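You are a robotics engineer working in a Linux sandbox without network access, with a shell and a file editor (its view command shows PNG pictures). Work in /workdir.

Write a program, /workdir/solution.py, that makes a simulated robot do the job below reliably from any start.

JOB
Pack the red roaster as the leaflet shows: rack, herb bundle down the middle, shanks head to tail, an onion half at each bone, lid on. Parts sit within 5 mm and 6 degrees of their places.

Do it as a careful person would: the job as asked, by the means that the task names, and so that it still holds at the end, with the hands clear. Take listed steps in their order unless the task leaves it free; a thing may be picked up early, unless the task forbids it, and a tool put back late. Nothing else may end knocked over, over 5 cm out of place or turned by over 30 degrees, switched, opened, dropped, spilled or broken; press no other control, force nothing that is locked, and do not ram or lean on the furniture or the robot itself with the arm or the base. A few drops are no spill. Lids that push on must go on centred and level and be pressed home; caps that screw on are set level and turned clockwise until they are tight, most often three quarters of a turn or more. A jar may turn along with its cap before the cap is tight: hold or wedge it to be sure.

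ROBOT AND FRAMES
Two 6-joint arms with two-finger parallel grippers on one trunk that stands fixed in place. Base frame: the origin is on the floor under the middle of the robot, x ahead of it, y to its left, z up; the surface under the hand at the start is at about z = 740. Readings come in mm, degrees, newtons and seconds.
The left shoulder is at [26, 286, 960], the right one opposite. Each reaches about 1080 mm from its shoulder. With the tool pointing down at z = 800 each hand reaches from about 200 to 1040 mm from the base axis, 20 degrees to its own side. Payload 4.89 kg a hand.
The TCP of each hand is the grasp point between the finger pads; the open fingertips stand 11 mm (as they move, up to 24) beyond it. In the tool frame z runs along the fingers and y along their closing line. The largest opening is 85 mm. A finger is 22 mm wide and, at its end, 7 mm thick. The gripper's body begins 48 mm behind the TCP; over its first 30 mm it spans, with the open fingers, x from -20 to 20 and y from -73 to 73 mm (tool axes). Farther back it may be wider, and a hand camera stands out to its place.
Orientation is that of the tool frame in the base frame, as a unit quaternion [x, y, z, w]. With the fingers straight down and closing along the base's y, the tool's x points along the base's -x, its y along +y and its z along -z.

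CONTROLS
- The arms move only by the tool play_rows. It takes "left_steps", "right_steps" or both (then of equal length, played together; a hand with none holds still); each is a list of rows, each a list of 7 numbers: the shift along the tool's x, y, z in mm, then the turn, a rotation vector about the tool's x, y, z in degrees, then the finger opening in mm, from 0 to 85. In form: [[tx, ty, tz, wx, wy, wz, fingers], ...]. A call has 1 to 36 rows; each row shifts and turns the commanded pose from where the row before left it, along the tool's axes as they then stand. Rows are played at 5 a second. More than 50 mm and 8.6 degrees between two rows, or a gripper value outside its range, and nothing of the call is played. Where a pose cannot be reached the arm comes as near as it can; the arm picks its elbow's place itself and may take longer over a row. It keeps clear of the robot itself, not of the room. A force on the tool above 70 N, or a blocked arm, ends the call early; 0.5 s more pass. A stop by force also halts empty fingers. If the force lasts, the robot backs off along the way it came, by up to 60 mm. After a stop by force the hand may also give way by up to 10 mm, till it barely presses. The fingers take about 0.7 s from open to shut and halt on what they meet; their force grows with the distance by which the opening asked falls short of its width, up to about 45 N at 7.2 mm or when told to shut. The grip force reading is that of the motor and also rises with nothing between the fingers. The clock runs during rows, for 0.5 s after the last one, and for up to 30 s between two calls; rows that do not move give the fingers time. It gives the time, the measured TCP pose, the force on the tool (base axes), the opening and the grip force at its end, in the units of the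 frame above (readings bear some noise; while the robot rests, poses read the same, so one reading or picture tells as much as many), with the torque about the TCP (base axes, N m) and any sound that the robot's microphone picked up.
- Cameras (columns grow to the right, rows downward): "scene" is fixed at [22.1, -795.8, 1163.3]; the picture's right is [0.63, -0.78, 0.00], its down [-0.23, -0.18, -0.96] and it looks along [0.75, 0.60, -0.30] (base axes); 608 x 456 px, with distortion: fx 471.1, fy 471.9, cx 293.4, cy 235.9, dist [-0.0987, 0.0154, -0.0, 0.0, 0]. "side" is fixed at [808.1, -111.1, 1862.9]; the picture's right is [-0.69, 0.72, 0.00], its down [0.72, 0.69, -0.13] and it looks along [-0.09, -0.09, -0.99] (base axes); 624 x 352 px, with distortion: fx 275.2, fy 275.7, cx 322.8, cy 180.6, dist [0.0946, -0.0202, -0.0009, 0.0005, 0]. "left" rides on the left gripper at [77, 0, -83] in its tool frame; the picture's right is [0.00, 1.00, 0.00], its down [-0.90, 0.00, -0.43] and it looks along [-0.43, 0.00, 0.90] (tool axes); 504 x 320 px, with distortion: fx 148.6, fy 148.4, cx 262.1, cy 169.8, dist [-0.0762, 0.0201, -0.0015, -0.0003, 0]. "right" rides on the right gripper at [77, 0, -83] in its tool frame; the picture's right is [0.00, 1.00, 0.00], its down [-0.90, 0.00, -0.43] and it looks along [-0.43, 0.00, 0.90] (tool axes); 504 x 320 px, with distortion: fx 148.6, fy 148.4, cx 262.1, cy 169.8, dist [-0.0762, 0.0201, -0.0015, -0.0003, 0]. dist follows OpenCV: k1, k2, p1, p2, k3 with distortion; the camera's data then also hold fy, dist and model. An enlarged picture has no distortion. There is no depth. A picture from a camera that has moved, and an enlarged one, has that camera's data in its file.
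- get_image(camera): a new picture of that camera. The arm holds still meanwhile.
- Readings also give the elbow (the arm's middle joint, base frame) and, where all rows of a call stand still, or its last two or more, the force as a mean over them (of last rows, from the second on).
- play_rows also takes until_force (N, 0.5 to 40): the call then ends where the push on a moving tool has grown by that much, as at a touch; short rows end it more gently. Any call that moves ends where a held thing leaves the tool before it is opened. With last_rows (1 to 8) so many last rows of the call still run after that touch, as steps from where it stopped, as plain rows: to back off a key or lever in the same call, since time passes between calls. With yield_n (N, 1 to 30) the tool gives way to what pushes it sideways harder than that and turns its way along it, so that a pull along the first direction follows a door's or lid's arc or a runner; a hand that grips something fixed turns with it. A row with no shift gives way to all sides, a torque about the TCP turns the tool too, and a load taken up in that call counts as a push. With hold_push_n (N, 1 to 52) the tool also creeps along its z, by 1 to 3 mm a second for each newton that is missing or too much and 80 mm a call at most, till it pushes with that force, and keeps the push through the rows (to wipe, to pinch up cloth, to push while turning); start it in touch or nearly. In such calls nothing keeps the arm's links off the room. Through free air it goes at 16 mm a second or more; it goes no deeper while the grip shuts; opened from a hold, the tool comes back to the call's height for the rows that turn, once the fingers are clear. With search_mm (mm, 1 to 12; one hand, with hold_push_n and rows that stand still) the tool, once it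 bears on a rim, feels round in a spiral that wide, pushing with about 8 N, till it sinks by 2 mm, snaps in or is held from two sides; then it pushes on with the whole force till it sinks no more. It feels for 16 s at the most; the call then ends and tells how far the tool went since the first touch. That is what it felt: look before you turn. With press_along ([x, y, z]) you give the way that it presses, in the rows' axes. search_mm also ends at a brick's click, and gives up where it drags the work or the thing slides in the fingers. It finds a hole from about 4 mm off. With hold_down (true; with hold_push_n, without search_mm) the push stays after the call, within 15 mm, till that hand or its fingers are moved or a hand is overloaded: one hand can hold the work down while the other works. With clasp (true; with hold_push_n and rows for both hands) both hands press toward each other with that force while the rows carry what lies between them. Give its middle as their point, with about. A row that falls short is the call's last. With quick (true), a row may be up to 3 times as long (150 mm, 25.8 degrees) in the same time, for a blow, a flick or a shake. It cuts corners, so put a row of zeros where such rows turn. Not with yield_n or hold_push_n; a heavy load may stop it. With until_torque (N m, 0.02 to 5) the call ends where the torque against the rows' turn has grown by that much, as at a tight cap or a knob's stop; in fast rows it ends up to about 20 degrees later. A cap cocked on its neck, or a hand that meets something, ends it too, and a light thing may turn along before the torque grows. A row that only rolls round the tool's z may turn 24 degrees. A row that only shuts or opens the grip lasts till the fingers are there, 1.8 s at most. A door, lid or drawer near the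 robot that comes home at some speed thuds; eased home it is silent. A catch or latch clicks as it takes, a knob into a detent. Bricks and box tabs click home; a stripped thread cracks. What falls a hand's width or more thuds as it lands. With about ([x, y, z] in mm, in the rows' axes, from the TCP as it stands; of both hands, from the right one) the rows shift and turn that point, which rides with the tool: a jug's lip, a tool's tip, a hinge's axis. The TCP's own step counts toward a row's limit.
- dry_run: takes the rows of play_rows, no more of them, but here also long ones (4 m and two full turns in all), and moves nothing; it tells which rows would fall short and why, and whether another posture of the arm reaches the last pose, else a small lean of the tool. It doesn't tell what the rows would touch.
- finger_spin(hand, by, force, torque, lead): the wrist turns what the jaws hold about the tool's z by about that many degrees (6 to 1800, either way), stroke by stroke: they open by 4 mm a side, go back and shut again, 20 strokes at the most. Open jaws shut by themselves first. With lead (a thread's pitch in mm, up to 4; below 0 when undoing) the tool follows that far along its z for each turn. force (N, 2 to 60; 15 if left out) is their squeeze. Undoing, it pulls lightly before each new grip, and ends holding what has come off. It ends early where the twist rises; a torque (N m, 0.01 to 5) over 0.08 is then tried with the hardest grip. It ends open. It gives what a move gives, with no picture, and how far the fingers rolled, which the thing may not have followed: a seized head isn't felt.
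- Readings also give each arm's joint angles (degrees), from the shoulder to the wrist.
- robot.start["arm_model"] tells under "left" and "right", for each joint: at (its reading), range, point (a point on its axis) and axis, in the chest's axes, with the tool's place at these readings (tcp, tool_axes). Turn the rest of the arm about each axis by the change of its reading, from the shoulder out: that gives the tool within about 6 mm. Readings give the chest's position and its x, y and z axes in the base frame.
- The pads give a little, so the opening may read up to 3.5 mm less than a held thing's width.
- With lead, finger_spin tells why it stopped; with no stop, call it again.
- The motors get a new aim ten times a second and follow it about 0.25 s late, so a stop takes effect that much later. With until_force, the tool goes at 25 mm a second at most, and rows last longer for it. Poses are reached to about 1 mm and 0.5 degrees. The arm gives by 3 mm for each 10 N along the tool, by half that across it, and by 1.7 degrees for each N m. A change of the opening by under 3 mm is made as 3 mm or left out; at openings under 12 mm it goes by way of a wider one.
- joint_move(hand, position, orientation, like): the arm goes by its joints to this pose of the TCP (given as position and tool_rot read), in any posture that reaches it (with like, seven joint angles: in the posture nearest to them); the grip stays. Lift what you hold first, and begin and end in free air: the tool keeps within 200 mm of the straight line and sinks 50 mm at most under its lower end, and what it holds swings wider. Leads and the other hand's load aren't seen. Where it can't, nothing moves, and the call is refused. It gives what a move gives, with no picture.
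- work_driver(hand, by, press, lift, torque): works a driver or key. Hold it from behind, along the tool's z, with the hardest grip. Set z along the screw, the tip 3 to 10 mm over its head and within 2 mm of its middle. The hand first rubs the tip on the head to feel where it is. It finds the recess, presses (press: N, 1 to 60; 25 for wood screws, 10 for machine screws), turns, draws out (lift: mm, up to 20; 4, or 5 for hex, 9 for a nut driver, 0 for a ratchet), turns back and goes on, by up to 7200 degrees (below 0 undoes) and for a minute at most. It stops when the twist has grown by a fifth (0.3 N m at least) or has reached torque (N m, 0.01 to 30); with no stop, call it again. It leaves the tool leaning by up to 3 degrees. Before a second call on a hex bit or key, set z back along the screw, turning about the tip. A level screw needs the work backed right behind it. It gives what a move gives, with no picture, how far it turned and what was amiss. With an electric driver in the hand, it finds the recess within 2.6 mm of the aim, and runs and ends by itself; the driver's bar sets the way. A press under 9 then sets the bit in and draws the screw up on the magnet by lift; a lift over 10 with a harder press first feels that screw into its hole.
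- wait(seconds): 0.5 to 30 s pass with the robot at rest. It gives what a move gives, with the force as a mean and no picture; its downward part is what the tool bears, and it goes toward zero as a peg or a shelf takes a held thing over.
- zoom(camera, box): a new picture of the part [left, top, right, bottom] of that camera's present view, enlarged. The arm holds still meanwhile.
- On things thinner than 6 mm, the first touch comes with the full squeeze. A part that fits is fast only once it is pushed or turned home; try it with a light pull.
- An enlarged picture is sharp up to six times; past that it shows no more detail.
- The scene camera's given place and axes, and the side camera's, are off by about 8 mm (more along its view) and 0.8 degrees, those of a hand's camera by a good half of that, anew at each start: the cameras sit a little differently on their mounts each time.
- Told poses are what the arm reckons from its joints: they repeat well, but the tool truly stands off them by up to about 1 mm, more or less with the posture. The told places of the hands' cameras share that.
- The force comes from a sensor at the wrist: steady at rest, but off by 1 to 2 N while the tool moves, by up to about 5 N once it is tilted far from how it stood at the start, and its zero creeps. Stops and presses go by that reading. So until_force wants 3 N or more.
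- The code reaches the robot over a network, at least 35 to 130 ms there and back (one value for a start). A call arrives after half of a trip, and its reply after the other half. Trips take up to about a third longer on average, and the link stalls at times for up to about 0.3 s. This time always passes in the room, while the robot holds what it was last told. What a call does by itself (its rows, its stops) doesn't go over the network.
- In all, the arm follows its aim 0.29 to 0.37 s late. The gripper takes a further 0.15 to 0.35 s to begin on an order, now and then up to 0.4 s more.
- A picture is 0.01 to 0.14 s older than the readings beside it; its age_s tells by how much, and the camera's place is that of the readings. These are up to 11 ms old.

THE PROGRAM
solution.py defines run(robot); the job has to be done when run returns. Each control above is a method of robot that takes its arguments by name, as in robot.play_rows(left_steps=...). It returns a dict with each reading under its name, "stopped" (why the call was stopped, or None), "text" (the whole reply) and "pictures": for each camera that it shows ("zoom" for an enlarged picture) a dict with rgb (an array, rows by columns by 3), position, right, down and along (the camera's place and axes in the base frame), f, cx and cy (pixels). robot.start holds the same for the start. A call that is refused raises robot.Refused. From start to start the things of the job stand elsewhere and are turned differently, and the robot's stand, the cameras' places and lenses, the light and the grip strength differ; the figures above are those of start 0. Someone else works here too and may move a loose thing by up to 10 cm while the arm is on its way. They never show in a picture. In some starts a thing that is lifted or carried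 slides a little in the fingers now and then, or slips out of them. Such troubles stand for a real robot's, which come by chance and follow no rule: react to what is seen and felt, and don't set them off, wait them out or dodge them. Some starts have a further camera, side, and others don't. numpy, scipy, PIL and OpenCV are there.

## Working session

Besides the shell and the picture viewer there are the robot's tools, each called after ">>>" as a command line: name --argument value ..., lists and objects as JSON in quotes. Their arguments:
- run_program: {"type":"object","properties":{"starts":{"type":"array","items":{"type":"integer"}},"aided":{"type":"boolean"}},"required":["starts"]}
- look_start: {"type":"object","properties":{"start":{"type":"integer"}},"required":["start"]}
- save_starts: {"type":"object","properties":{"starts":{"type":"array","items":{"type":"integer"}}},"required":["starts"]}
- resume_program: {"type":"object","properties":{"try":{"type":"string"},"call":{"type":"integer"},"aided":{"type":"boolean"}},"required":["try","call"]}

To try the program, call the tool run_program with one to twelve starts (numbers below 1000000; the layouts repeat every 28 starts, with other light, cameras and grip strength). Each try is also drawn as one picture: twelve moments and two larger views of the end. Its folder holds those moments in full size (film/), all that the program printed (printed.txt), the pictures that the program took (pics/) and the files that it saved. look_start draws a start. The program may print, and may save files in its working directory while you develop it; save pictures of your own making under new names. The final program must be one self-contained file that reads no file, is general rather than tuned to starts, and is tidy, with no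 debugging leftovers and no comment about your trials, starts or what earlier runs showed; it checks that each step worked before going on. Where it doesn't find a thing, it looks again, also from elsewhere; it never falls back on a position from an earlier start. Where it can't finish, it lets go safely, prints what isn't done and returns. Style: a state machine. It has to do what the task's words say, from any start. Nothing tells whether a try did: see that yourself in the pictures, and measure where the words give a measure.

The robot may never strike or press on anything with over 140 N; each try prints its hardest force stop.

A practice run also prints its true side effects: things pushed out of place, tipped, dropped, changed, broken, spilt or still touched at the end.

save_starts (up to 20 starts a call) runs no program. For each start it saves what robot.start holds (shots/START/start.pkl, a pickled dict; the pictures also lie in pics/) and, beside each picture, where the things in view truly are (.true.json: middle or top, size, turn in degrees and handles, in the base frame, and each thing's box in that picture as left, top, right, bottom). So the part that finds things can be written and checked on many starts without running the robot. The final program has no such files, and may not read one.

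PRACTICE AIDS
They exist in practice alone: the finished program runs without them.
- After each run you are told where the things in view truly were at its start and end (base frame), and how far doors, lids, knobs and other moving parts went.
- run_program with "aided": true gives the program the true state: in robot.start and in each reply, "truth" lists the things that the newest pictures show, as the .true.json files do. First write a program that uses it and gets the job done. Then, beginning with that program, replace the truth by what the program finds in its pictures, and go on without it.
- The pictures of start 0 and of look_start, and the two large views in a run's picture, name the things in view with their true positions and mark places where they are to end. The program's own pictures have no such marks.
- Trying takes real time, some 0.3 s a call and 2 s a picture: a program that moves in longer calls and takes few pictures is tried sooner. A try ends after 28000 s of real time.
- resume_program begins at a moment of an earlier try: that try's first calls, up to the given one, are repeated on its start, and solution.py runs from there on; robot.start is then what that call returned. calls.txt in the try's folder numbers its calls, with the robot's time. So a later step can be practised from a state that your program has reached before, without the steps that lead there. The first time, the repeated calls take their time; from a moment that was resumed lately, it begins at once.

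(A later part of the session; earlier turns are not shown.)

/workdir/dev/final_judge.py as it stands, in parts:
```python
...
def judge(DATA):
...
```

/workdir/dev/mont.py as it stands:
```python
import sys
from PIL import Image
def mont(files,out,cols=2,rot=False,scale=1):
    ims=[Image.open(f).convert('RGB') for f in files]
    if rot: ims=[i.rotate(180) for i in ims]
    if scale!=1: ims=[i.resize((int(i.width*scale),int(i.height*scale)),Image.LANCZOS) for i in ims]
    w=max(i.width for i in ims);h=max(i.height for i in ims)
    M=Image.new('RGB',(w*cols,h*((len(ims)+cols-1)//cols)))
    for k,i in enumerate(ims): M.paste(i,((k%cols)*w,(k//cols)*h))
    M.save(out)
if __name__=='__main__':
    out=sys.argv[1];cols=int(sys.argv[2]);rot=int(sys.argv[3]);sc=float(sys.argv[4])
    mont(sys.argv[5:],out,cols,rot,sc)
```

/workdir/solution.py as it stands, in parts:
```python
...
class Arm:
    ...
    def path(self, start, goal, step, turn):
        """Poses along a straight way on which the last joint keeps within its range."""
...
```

View /workdir/runs/061_start423/film.png

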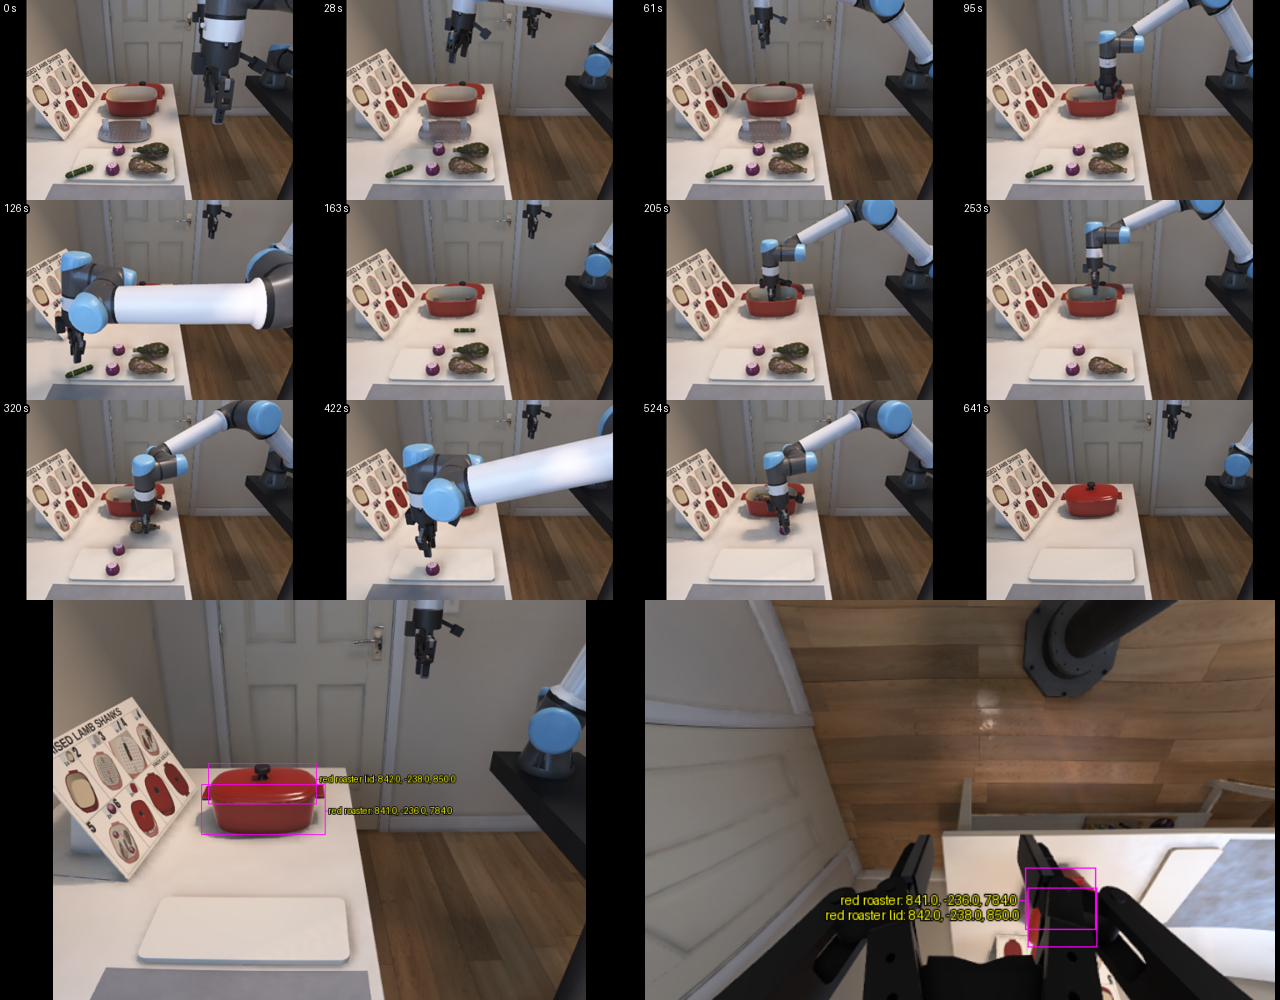

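>>> run_program --starts '[434,435,436,437,438,439,440,441,442,443,444,445]' --aided false

```text
start 434: the program ran to its end; ended at 822 s after 399 calls; force stops 0; side effects: none; picture: runs/062_start434/film.png
truly, at the start (base frame, mm): red roaster middle [825.0, -187.0, 784.0], turned -90.0 degrees; roasting rack middle [792.0, 23.0, 771.0], turned -80.0 degrees; seared lamb shank middle [732.0, 251.0, 778.0], turned -2.0 degrees; red onion half middle [903.0, 255.0, 766.0], turned 151.0 degrees; seared lamb shank middle [730.0, 173.0, 778.0], turned -2.0 degrees; red onion half middle [872.0, 171.0, 766.0], turned 171.0 degrees; herb bundle middle [1033.0, 223.0, 749.0], turned 176.0 degrees; red roaster lid middle [772.0, -397.0, 770.0], turned -88.0 degrees
truly, at the end (base frame, mm): red roaster middle [825.0, -187.0, 784.0], turned -90.0 degrees; roasting rack middle [824.0, -188.0, 775.0], turned -91.0 degrees; seared lamb shank middle [852.0, -229.0, 779.0], turned 180.0 degrees; red onion half middle [754.0, -226.0, 767.0], turned 154.0 degrees; seared lamb shank middle [796.0, -146.0, 779.0], turned -3.0 degrees; red onion half middle [895.0, -150.0, 767.0], turned -147.0 degrees; herb bundle middle [824.0, -188.0, 762.0], turned 90.0 degrees; red roaster lid middle [825.0, -188.0, 850.0], turned -90.0 degrees
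Setback: stopped in row 11 (right hand): the held thing left the tool; the commanded pose is now the measured one
Setback: stopped in row 8 (left hand): the held thing left the tool; the commanded pose is now the measured one
Setback: stopped in row 5 (right hand): the held thing left the tool; the commanded pose is now the measured one
The roaster is packed.

start 435: the program ran to its end; ended at 720 s after 326 calls; force stops 0; side effects: none; picture: runs/062_start435/film.png
truly, at the start (base frame, mm): red roaster middle [849.0, -129.0, 784.0], turned -88.0 degrees; roasting rack middle [895.0, 65.0, 771.0], turned -86.0 degrees; seared lamb shank middle [826.0, 288.0, 778.0], turned -2.0 degrees; red onion half middle [948.0, 284.0, 766.0], turned -92.0 degrees; seared lamb shank middle [824.0, 210.0, 778.0], turned -2.0 degrees; red onion half middle [945.0, 206.0, 766.0], turned -92.0 degrees; herb bundle middle [1021.0, 226.0, 761.0], turned 141.0 degrees; red roaster lid middle [878.0, -345.0, 770.0], turned -92.0 degrees
truly, at the end (base frame, mm): red roaster middle [849.0, -129.0, 784.0], turned -88.0 degrees; roasting rack middle [849.0, -130.0, 775.0], turned -88.0 degrees; seared lamb shank middle [878.0, -170.0, 779.0], turned -178.0 degrees; red onion half middle [781.0, -170.0, 767.0], turned -61.0 degrees; seared lamb shank middle [819.0, -90.0, 779.0], turned 1.0 degrees; red onion half middle [917.0, -90.0, 767.0], turned -81.0 degrees; herb bundle middle [849.0, -131.0, 762.0], turned 92.0 degrees; red roaster lid middle [850.0, -130.0, 850.0], turned -88.0 degrees
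Setback: stopped in row 9 (left hand): the held thing left the tool; the commanded pose is now the measured one
Setback: stopped in row 4 (left hand): the held thing left the tool; the commanded pose is now the measured one
The roaster is packed.

start 436: the program ran to its end; ended at 825 s after 431 calls; force stops 0; side effects: none; picture: runs/062_start436/film.png
truly, at the start (base frame, mm): red roaster middle [839.0, -309.0, 784.0], turned -91.0 degrees; roasting rack middle [835.0, -125.0, 771.0], turned -90.0 degrees; seared lamb shank middle [742.0, 101.0, 778.0], turned 119.0 degrees; red onion half middle [877.0, 81.0, 766.0], turned -90.0 degrees; seared lamb shank middle [647.0, -72.0, 761.0], turned -74.0 degrees; red onion half middle [877.0, 3.0, 766.0], turned -90.0 degrees; herb bundle middle [973.0, 21.0, 761.0], turned 59.0 degrees; red roaster lid middle [801.0, -532.0, 770.0], turned 94.0 degrees
truly, at the end (base frame, mm): red roaster middle [839.0, -309.0, 784.0], turned -91.0 degrees; roasting rack middle [840.0, -310.0, 775.0], turned 90.0 degrees; seared lamb shank middle [811.0, -267.0, 779.0], turned -1.0 degrees; red onion half middle [769.0, -347.0, 767.0], turned -65.0 degrees; seared lamb shank middle [867.0, -351.0, 779.0], turned 177.0 degrees; red onion half middle [909.0, -272.0, 767.0], turned -57.0 degrees; herb bundle middle [839.0, -309.0, 762.0], turned 89.0 degrees; red roaster lid middle [839.0, -309.0, 850.0], turned 90.0 degrees
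Setback: the shank has moved
Setback: the shank has moved
Setback: the fingers have not closed on the shank as they should
Setback: the shank is not where it was in the roaster
Setback: the shank has moved
The shank is not where it was.
The roaster is packed.

start 437: the program ran to its end; ended at 652 s after 329 calls; force stops 0; side effects: none; picture: runs/062_start437/film.png
truly, at the start (base frame, mm): red roaster middle [821.0, -163.0, 784.0], turned -88.0 degrees; roasting rack middle [822.0, 25.0, 771.0], turned -90.0 degrees; seared lamb shank middle [757.0, 282.0, 778.0], turned 117.0 degrees; red onion half middle [912.0, 262.0, 766.0], turned 63.0 degrees; seared lamb shank middle [744.0, 170.0, 778.0], turned 1.0 degrees; red onion half middle [862.0, 148.0, 766.0], turned -177.0 degrees; herb bundle middle [980.0, 151.0, 761.0], turned -92.0 degrees; red roaster lid middle [781.0, -395.0, 770.0], turned -91.0 degrees; white prep board middle [835.0, 211.0, 746.0], turned -89.0 degrees
truly, at the end (base frame, mm): red roaster middle [821.0, -163.0, 784.0], turned -88.0 degrees; roasting rack middle [820.0, -164.0, 775.0], turned -88.0 degrees; seared lamb shank middle [851.0, -202.0, 779.0], turned -177.0 degrees; red onion half middle [754.0, -206.0, 767.0], turned 71.0 degrees; seared lamb shank middle [791.0, -124.0, 779.0], turned 3.0 degrees; red onion half middle [890.0, -123.0, 767.0], turned -165.0 degrees; herb bundle middle [822.0, -164.0, 762.0], turned -87.0 degrees; red roaster lid middle [821.0, -164.0, 850.0], turned -88.0 degrees
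Setback: the fingers have not closed on the herb bundle as they should
The herb bundle is not where it was.
The roaster is packed.

start 438: the program ran to its end; ended at 576 s after 290 calls; force stops 0; side effects: none; picture: runs/062_start438/film.png
truly, at the start (base frame, mm): red roaster middle [773.0, -315.0, 784.0], turned -87.0 degrees; roasting rack middle [761.0, -123.0, 771.0], turned -90.0 degrees; seared lamb shank middle [696.0, 139.0, 778.0], turned 85.0 degrees; red onion half middle [811.0, 97.0, 766.0], turned -88.0 degrees; seared lamb shank middle [692.0, 15.0, 778.0], turned 2.0 degrees; red onion half middle [833.0, 6.0, 766.0], turned 48.0 degrees; herb bundle middle [931.0, 112.0, 761.0], turned 82.0 degrees; red roaster lid middle [788.0, -525.0, 770.0], turned -88.0 degrees; white prep board middle [782.0, 57.0, 746.0], turned -88.0 degrees
truly, at the end (base frame, mm): red roaster middle [773.0, -315.0, 784.0], turned -87.0 degrees; roasting rack middle [773.0, -315.0, 775.0], turned 93.0 degrees; seared lamb shank middle [803.0, -355.0, 779.0], turned -176.0 degrees; red onion half middle [841.0, -274.0, 767.0], turned -61.0 degrees; seared lamb shank middle [744.0, -275.0, 779.0], turned 3.0 degrees; red onion half middle [705.0, -356.0, 767.0], turned 86.0 degrees; herb bundle middle [773.0, -315.0, 762.0], turned 92.0 degrees; red roaster lid middle [773.0, -315.0, 850.0], turned -88.0 degrees
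Setback: stopped in row 4 (right hand): the held thing left the tool; the commanded pose is now the measured one
Setback: the fingers have not closed on the onion half as they should
The onion half is not where it was.
The roaster is packed.

start 439: the program ran to its end; ended at 616 s after 289 calls; force stops 0; side effects: none; picture: runs/062_start439/film.png
truly, at the start (base frame, mm): red roaster middle [804.0, -219.0, 784.0], turned -92.0 degrees; roasting rack middle [853.0, -22.0, 771.0], turned -90.0 degrees; seared lamb shank middle [804.0, 200.0, 778.0], turned 87.0 degrees; red onion half middle [881.0, 194.0, 766.0], turned -88.0 degrees; seared lamb shank middle [669.0, 30.0, 765.0], turned -96.0 degrees; red onion half middle [883.0, 116.0, 766.0], turned -88.0 degrees; herb bundle middle [956.0, 119.0, 761.0], turned 156.0 degrees; red roaster lid middle [828.0, -430.0, 770.0], turned -88.0 degrees; white prep board middle [852.0, 154.0, 746.0], turned -88.0 degrees
truly, at the end (base frame, mm): red roaster middle [804.0, -219.0, 784.0], turned -92.0 degrees; roasting rack middle [804.0, -219.0, 775.0], turned -93.0 degrees; seared lamb shank middle [830.0, -262.0, 779.0], turned 179.0 degrees; red onion half middle [733.0, -254.0, 767.0], turned -81.0 degrees; seared lamb shank middle [778.0, -176.0, 779.0], turned -3.0 degrees; red onion half middle [875.0, -184.0, 767.0], turned -79.0 degrees; herb bundle middle [803.0, -219.0, 762.0], turned 87.0 degrees; red roaster lid middle [805.0, -220.0, 850.0], turned -92.0 degrees
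The roaster is packed.

start 440: the program ran to its end; ended at 605 s after 296 calls; force stops 0; side effects: none; picture: runs/062_start440/film.png
truly, at the start (base frame, mm): red roaster middle [897.0, -180.0, 784.0], turned -85.0 degrees; roasting rack middle [885.0, 25.0, 771.0], turned -90.0 degrees; seared lamb shank middle [811.0, 278.0, 778.0], turned 94.0 degrees; red onion half middle [924.0, 247.0, 766.0], turned 87.0 degrees; seared lamb shank middle [819.0, 153.0, 778.0], turned 2.0 degrees; red onion half middle [941.0, 157.0, 766.0], turned -88.0 degrees; herb bundle middle [1075.0, 249.0, 761.0], turned 142.0 degrees; red roaster lid middle [870.0, -409.0, 770.0], turned -87.0 degrees; white prep board middle [910.0, 195.0, 746.0], turned -88.0 degrees
truly, at the end (base frame, mm): red roaster middle [897.0, -180.0, 784.0], turned -85.0 degrees; roasting rack middle [898.0, -182.0, 775.0], turned -85.0 degrees; seared lamb shank middle [929.0, -221.0, 779.0], turned -175.0 degrees; red onion half middle [963.0, -138.0, 767.0], turned 97.0 degrees; seared lamb shank middle [866.0, -142.0, 779.0], turned 6.0 degrees; red onion half middle [831.0, -225.0, 767.0], turned -65.0 degrees; herb bundle middle [897.0, -181.0, 762.0], turned 96.0 degrees; red roaster lid middle [898.0, -181.0, 850.0], turned -85.0 degrees
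The roaster is packed.

start 441: the program ran to its end; ended at 656 s after 302 calls; force stops 0; side effects: none; picture: runs/062_start441/film.png
truly, at the start (base frame, mm): red roaster middle [761.0, -120.0, 784.0], turned -91.0 degrees; roasting rack middle [760.0, 67.0, 771.0], turned -88.0 degrees; seared lamb shank middle [563.0, 362.0, 761.0], turned -134.0 degrees; red onion half middle [783.0, 326.0, 766.0], turned 32.0 degrees; seared lamb shank middle [642.0, 220.0, 778.0], turned -2.0 degrees; red onion half middle [764.0, 216.0, 766.0], turned -92.0 degrees; herb bundle middle [930.0, 231.0, 749.0], turned -169.0 degrees; red roaster lid middle [707.0, -380.0, 770.0], turned 102.0 degrees; white prep board middle [736.0, 256.0, 746.0], turned -92.0 degrees
truly, at the end (base frame, mm): red roaster middle [761.0, -120.0, 784.0], turned -91.0 degrees; roasting rack middle [761.0, -120.0, 775.0], turned -91.0 degrees; seared lamb shank middle [788.0, -162.0, 779.0], turned 179.0 degrees; red onion half middle [690.0, -158.0, 767.0], turned 24.0 degrees; seared lamb shank middle [735.0, -78.0, 779.0], turned 1.0 degrees; red onion half middle [831.0, -85.0, 767.0], turned -76.0 degrees; herb bundle middle [761.0, -120.0, 762.0], turned -91.0 degrees; red roaster lid middle [762.0, -121.0, 850.0], turned 89.0 degrees
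Setback: the fingers did not get to the herb bundle
The roaster is packed.

start 442: the program ran to its end; ended at 744 s after 390 calls; force stops 0; side effects: none; picture: runs/062_start442/film.png
truly, at the start (base frame, mm): red roaster middle [852.0, -262.0, 784.0], turned -88.0 degrees; roasting rack middle [835.0, -75.0, 771.0], turned -90.0 degrees; seared lamb shank middle [689.0, 148.0, 778.0], turned 180.0 degrees; red onion half middle [791.0, 151.0, 766.0], turned 99.0 degrees; seared lamb shank middle [743.0, 64.0, 778.0], turned 0.0 degrees; red onion half middle [865.0, 64.0, 766.0], turned -90.0 degrees; herb bundle middle [883.0, 158.0, 761.0], turned 54.0 degrees; red roaster lid middle [854.0, -503.0, 770.0], turned -89.0 degrees; white prep board middle [835.0, 103.0, 746.0], turned -90.0 degrees
truly, at the end (base frame, mm): red roaster middle [852.0, -262.0, 784.0], turned -88.0 degrees; roasting rack middle [851.0, -262.0, 775.0], turned -88.0 degrees; seared lamb shank middle [880.0, -303.0, 779.0], turned -178.0 degrees; red onion half middle [784.0, -302.0, 767.0], turned 136.0 degrees; seared lamb shank middle [822.0, -222.0, 779.0], turned 2.0 degrees; red onion half middle [921.0, -222.0, 767.0], turned -98.0 degrees; herb bundle middle [852.0, -263.0, 762.0], turned -89.0 degrees; red roaster lid middle [852.0, -263.0, 850.0], turned -88.0 degrees
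Setback: stopped in row 6 (right hand): the held thing left the tool; the commanded pose is now the measured one
Setback: the rack is not where it was in the roaster
Setback: stopped in row 6 (right hand): the held thing left the tool; the commanded pose is now the measured one
Setback: stopped in row 5 (right hand): the held thing left the tool; the commanded pose is now the measured one
Setback: stopped in row 9 (right hand): the held thing left the tool; the commanded pose is now the measured one
Setback: stopped in row 7 (right hand): the held thing left the tool; the commanded pose is now the measured one
The roaster is packed.

start 443: the program ran to its end; ended at 698 s after 334 calls; force stops 0; side effects: none; picture: runs/062_start443/film.png
truly, at the start (base frame, mm): red roaster middle [778.0, -228.0, 784.0], turned -90.0 degrees; roasting rack middle [777.0, -37.0, 771.0], turned -92.0 degrees; seared lamb shank middle [723.0, 183.0, 778.0], turned 1.0 degrees; red onion half middle [834.0, 220.0, 766.0], turned 29.0 degrees; seared lamb shank middle [725.0, 105.0, 778.0], turned 1.0 degrees; red onion half middle [891.0, 105.0, 766.0], turned -16.0 degrees; herb bundle middle [935.0, 175.0, 761.0], turned 112.0 degrees; red roaster lid middle [763.0, -446.0, 770.0], turned 83.0 degrees; white prep board middle [816.0, 146.0, 746.0], turned -89.0 degrees
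truly, at the end (base frame, mm): red roaster middle [778.0, -228.0, 784.0], turned -90.0 degrees; roasting rack middle [777.0, -229.0, 775.0], turned -89.0 degrees; seared lamb shank middle [806.0, -271.0, 779.0], turned -179.0 degrees; red onion half middle [708.0, -268.0, 767.0], turned 39.0 degrees; seared lamb shank middle [750.0, -186.0, 779.0], turned 0.0 degrees; red onion half middle [848.0, -189.0, 767.0], turned 3.0 degrees; herb bundle middle [777.0, -229.0, 762.0], turned 90.0 degrees; red roaster lid middle [778.0, -228.0, 850.0], turned 90.0 degrees
Setback: stopped in row 7 (right hand): the held thing left the tool; the commanded pose is now the measured one
Setback: stopped in row 6 (right hand): the held thing left the tool; the commanded pose is now the measured one
The onion half is not where it was.
The roaster is packed.

start 444: the program ran to its end; ended at 580 s after 283 calls; force stops 0; side effects: none; picture: runs/062_start444/film.png
truly, at the start (base frame, mm): red roaster middle [756.0, -221.0, 784.0], turned -93.0 degrees; roasting rack middle [785.0, -25.0, 771.0], turned -90.0 degrees; seared lamb shank middle [638.0, 224.0, 778.0], turned 1.0 degrees; red onion half middle [816.0, 227.0, 766.0], turned 101.0 degrees; seared lamb shank middle [693.0, 114.0, 778.0], turned 0.0 degrees; red onion half middle [833.0, 104.0, 766.0], turned 34.0 degrees; herb bundle middle [928.0, 87.0, 761.0], turned 74.0 degrees; red roaster lid middle [770.0, -444.0, 770.0], turned -88.0 degrees
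truly, at the end (base frame, mm): red roaster middle [756.0, -221.0, 784.0], turned -93.0 degrees; roasting rack middle [756.0, -220.0, 775.0], turned -93.0 degrees; seared lamb shank middle [783.0, -264.0, 779.0], turned 179.0 degrees; red onion half middle [685.0, -257.0, 767.0], turned 97.0 degrees; seared lamb shank middle [730.0, -178.0, 779.0], turned -2.0 degrees; red onion half middle [828.0, -188.0, 767.0], turned 40.0 degrees; herb bundle middle [757.0, -222.0, 762.0], turned 86.0 degrees; red roaster lid middle [756.0, -222.0, 850.0], turned -92.0 degrees
Setback: the shank has moved
The shank is not where it was.
Setback: stopped in row 8 (right hand): the held thing left the tool; the commanded pose is now the measured one
The roaster is packed.

start 445: the program ran to its end; ended at 596 s after 283 calls; force stops 0; side effects: none; picture: runs/062_start445/film.png
truly, at the start (base frame, mm): red roaster middle [857.0, -127.0, 784.0], turned -91.0 degrees; roasting rack middle [831.0, 60.0, 771.0], turned -90.0 degrees; seared lamb shank middle [727.0, 309.0, 778.0], turned -12.0 degrees; red onion half middle [846.0, 288.0, 766.0], turned 102.0 degrees; seared lamb shank middle [745.0, 205.0, 778.0], turned 3.0 degrees; red onion half middle [922.0, 246.0, 766.0], turned -173.0 degrees; herb bundle middle [1022.0, 234.0, 757.0], turned -119.0 degrees; red roaster lid middle [835.0, -337.0, 770.0], turned -90.0 degrees
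truly, at the end (base frame, mm): red roaster middle [857.0, -127.0, 784.0], turned -91.0 degrees; roasting rack middle [857.0, -128.0, 775.0], turned -91.0 degrees; seared lamb shank middle [884.0, -170.0, 779.0], turned 179.0 degrees; red onion half middle [928.0, -91.0, 767.0], turned 105.0 degrees; seared lamb shank middle [830.0, -85.0, 779.0], turned 1.0 degrees; red onion half middle [787.0, -166.0, 767.0], turned -172.0 degrees; herb bundle middle [856.0, -128.0, 762.0], turned -91.0 degrees; red roaster lid middle [858.0, -128.0, 850.0], turned -91.0 degrees
The roaster is packed.
```

```bash
cd /workdir && cat > /tmp/j2.py <<'E'
import sys;sys.path.insert(0,'/workdir/dev')
from final_judge import judge
judge('''
434 825 -187 784 -90 824 -188 775 -91 852 -229 779 180 754 -226 767 154 796 -146 779 -3 895 -150 767 -147 824 -188 762 90 825 -188 850 -90
435 849 -129 784 -88 849 -130 775 -88 878 -170 779 -178 781 -170 767 -61 819 -90 779 1 917 -90 767 -81 849 -131 762 92 850 -130 850 -88
436 839 -309 784 -91 840 -310 775 90 811 -267 779 -1 769 -347 767 -65 867 -351 779 177 909 -272 767 -57 839 -309 762 89 839 -309 850 90
437 821 -163 784 -88 820 -164 775 -88 851 -202 779 -177 754 -206 767 71 791 -124 779 3 890 -123 767 -165 822 -164 762 -87 821 -164 850 -88
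438 773 -315 784 -87 773 -315 775 93 803 -355 779 -176 841 -274 767 -61 744 -275 779 3 705 -356 767 86 773 -315 762 92 773 -315 850 -88
439 804 -219 784 -92 804 -219 775 -93 830 -262 779 179 733 -254 767 -81 778 -176 779 -3 875 -184 767 -79 803 -219 762 87 805 -220 850 -92
440 897 -180 784 -85 898 -182 775 -85 929 -221 779 -175 963 -138 767 97 866 -142 779 6 831 -225 767 -65 897 -181 762 96 898 -181 850 -85
441 761 -120 784 -91 761 -120 775 -91 788 -162 779 179 690 -158 767 24 735 -78 779 1 831 -85 767 -76 761 -120 762 -91 762 -121 850 89
442 852 -262 784 -88 851 -262 775 -88 880 -303 779 -178 784 -302 767 136 822 -222 779 2 921 -222 767 -98 852 -263 762 -89 852 -263 850 -88
443 778 -228 784 -90 777 -229 775 -89 806 -271 779 -179 708 -268 767 39 750 -186 779 0 848 -189 767 3 777 -229 762 90 778 -228 850 90
444 756 -221 784 -93 756 -220 775 -93 783 -264 779 179 685 -257 767 97 730 -178 779 -2 828 -188 767 40 757 -222 762 86 756 -222 850 -92
445 857 -127 784 -91 857 -128 775 -91 884 -170 779 179 928 -91 767 105 830 -85 779 1 787 -166 767 -172 856 -128 762 -91 858 -128 850 -91
''')
E
python3 /tmp/j2.py; for d in runs/061_* runs/062_*; do echo "$(basename $d) slips $(grep -c -E 'left the (tool|hand)' $d/printed.txt) missedgrips $(grep -c -E 'not closed|did not get' $d/printed.txt) other $(grep -v -E 'left the (tool|hand)|not closed|did not get|packed' $d/printed.txt | wc -l)"; done; cat runs/061_*/printed.txt runs/062_*/printed.txt | grep -c -E 'left the (tool|hand)';  cat runs/061_*/printed.txt runs/062_*/printed.txt | grep -c -E 'not closed|did not get'; cmp solution.py runs/062_start445/solution.py && cmp solution.py runs/061_start422/solution.py && echo identical
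python3 - <<'E'
import glob,sys
sys.path.insert(0,'/workdir/dev')
from mont import mont
fs=[]
for s in (434,436,442,443,422,425):
    d=glob.glob('/workdir/runs/06[12]_start%d'%s)[0]
    p=sorted(glob.glob(d+'/pics/*_zoom.png'))
    fs+=[p[-6],p[-1]]
mont(fs,'/tmp/m.png',4,False,0.9)
E
```

```text
434 worst 1.4 mm 3 deg | rack 1.4/1 shank 1.4/0 onion 1.4/0 shank 1.0/3 onion 1.0/0 herb 1.4/0 lid 1.0/0
435 worst 2.0 mm 1 deg | rack 1.0/0 shank 1.1/0 onion 0.9/0 shank 1.2/1 onion 1.6/0 herb 2.0/0 lid 1.4/0
436 worst 1.4 mm 2 deg | rack 1.4/1 shank 0.9/0 onion 1.4/0 shank 0.9/2 onion 0.7/0 herb 0.0/0 lid 0.0/1
437 worst 3.1 mm 1 deg | rack 1.4/0 shank 1.2/1 onion 3.1/0 shank 1.2/1 onion 0.6/0 herb 1.4/1 lid 1.0/0
438 worst 1.2 mm 1 deg | rack 0.0/0 shank 0.5/1 onion 0.6/0 shank 1.2/0 onion 0.6/0 herb 0.0/1 lid 0.0/1
439 worst 1.4 mm 1 deg | rack 0.0/1 shank 1.2/1 onion 0.6/0 shank 1.2/1 onion 0.6/0 herb 1.0/1 lid 1.4/0
440 worst 2.7 mm 1 deg | rack 2.2/0 shank 2.7/0 onion 2.0/0 shank 0.6/1 onion 1.1/0 herb 1.0/1 lid 1.4/0
441 worst 1.9 mm 2 deg | rack 0.0/0 shank 0.6/0 onion 1.3/0 shank 1.4/2 onion 1.9/0 herb 0.0/0 lid 1.4/0
442 worst 1.7 mm 1 deg | rack 1.0/0 shank 1.7/0 onion 0.8/0 shank 0.6/0 onion 0.6/0 herb 1.0/1 lid 1.0/0
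443 worst 2.0 mm 1 deg | rack 1.4/1 shank 2.0/1 onion 2.0/0 shank 1.0/0 onion 1.0/0 herb 1.4/0 lid 0.0/0
444 worst 1.9 mm 2 deg | rack 1.0/0 shank 1.3/2 onion 1.9/0 shank 0.6/1 onion 1.3/0 herb 1.4/1 lid 1.0/1
445 worst 2.3 mm 2 deg | rack 1.0/0 shank 1.5/0 onion 0.8/0 shank 0.6/2 onion 2.3/0 herb 1.4/0 lid 1.4/0
061_start422 slips 4 missedgrips 0 other 0
061_start423 slips 3 missedgrips 0 other 0
061_start424 slips 0 missedgrips 0 other 0
061_start425 slips 1 missedgrips 2 other 0
061_start426 slips 0 missedgrips 0 other 0
061_start427 slips 0 missedgrips 0 other 2
061_start428 slips 0 missedgrips 1 other 1
061_start429 slips 0 missedgrips 0 other 0
061_start430 slips 1 missedgrips 1 other 1
061_start431 slips 1 missedgrips 0 other 0
061_start432 slips 0 missedgrips 0 other 0
061_start433 slips 0 missedgrips 0 other 0
062_start434 slips 3 missedgrips 0 other 0
062_start435 slips 2 missedgrips 0 other 0
062_start436 slips 0 missedgrips 1 other 5
062_start437 slips 0 missedgrips 1 other 1
062_start438 slips 1 missedgrips 1 other 1
062_start439 slips 0 missedgrips 0 other 0
062_start440 slips 0 missedgrips 0 other 0
062_start441 slips 0 missedgrips 1 other 0
062_start442 slips 5 missedgrips 0 other 1
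062_start443 slips 2 missedgrips 0 other 1
062_start444 slips 1 missedgrips 0 other 2
062_start445 slips 0 missedgrips 0 other 0
24
8
identical
```

View /tmp/m.png

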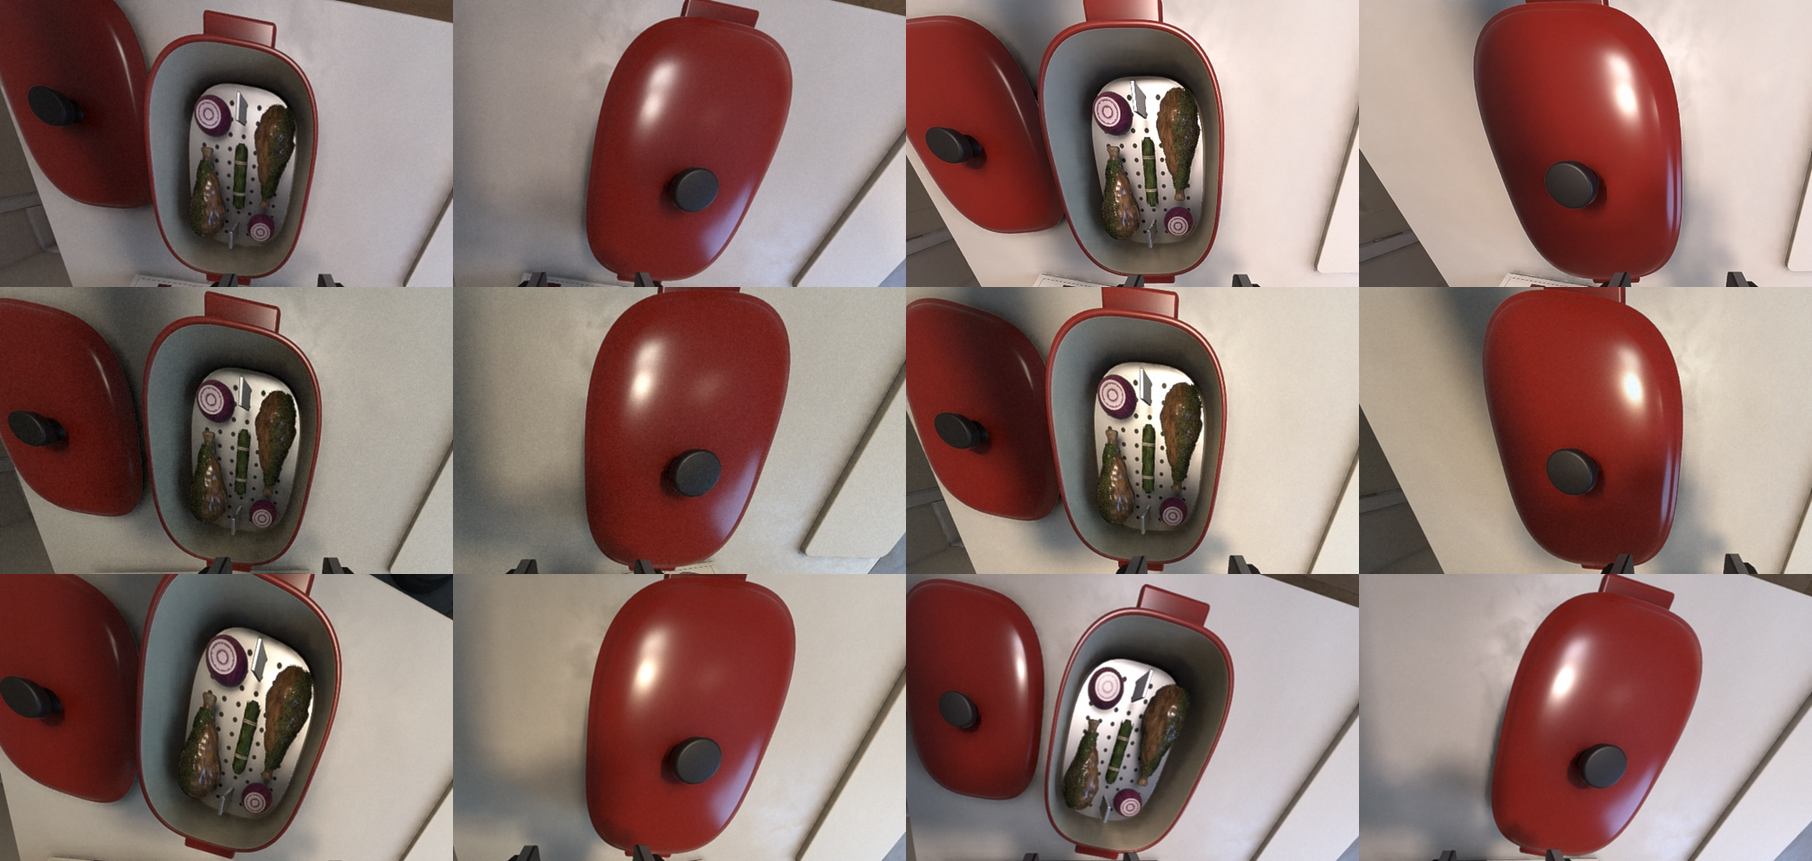

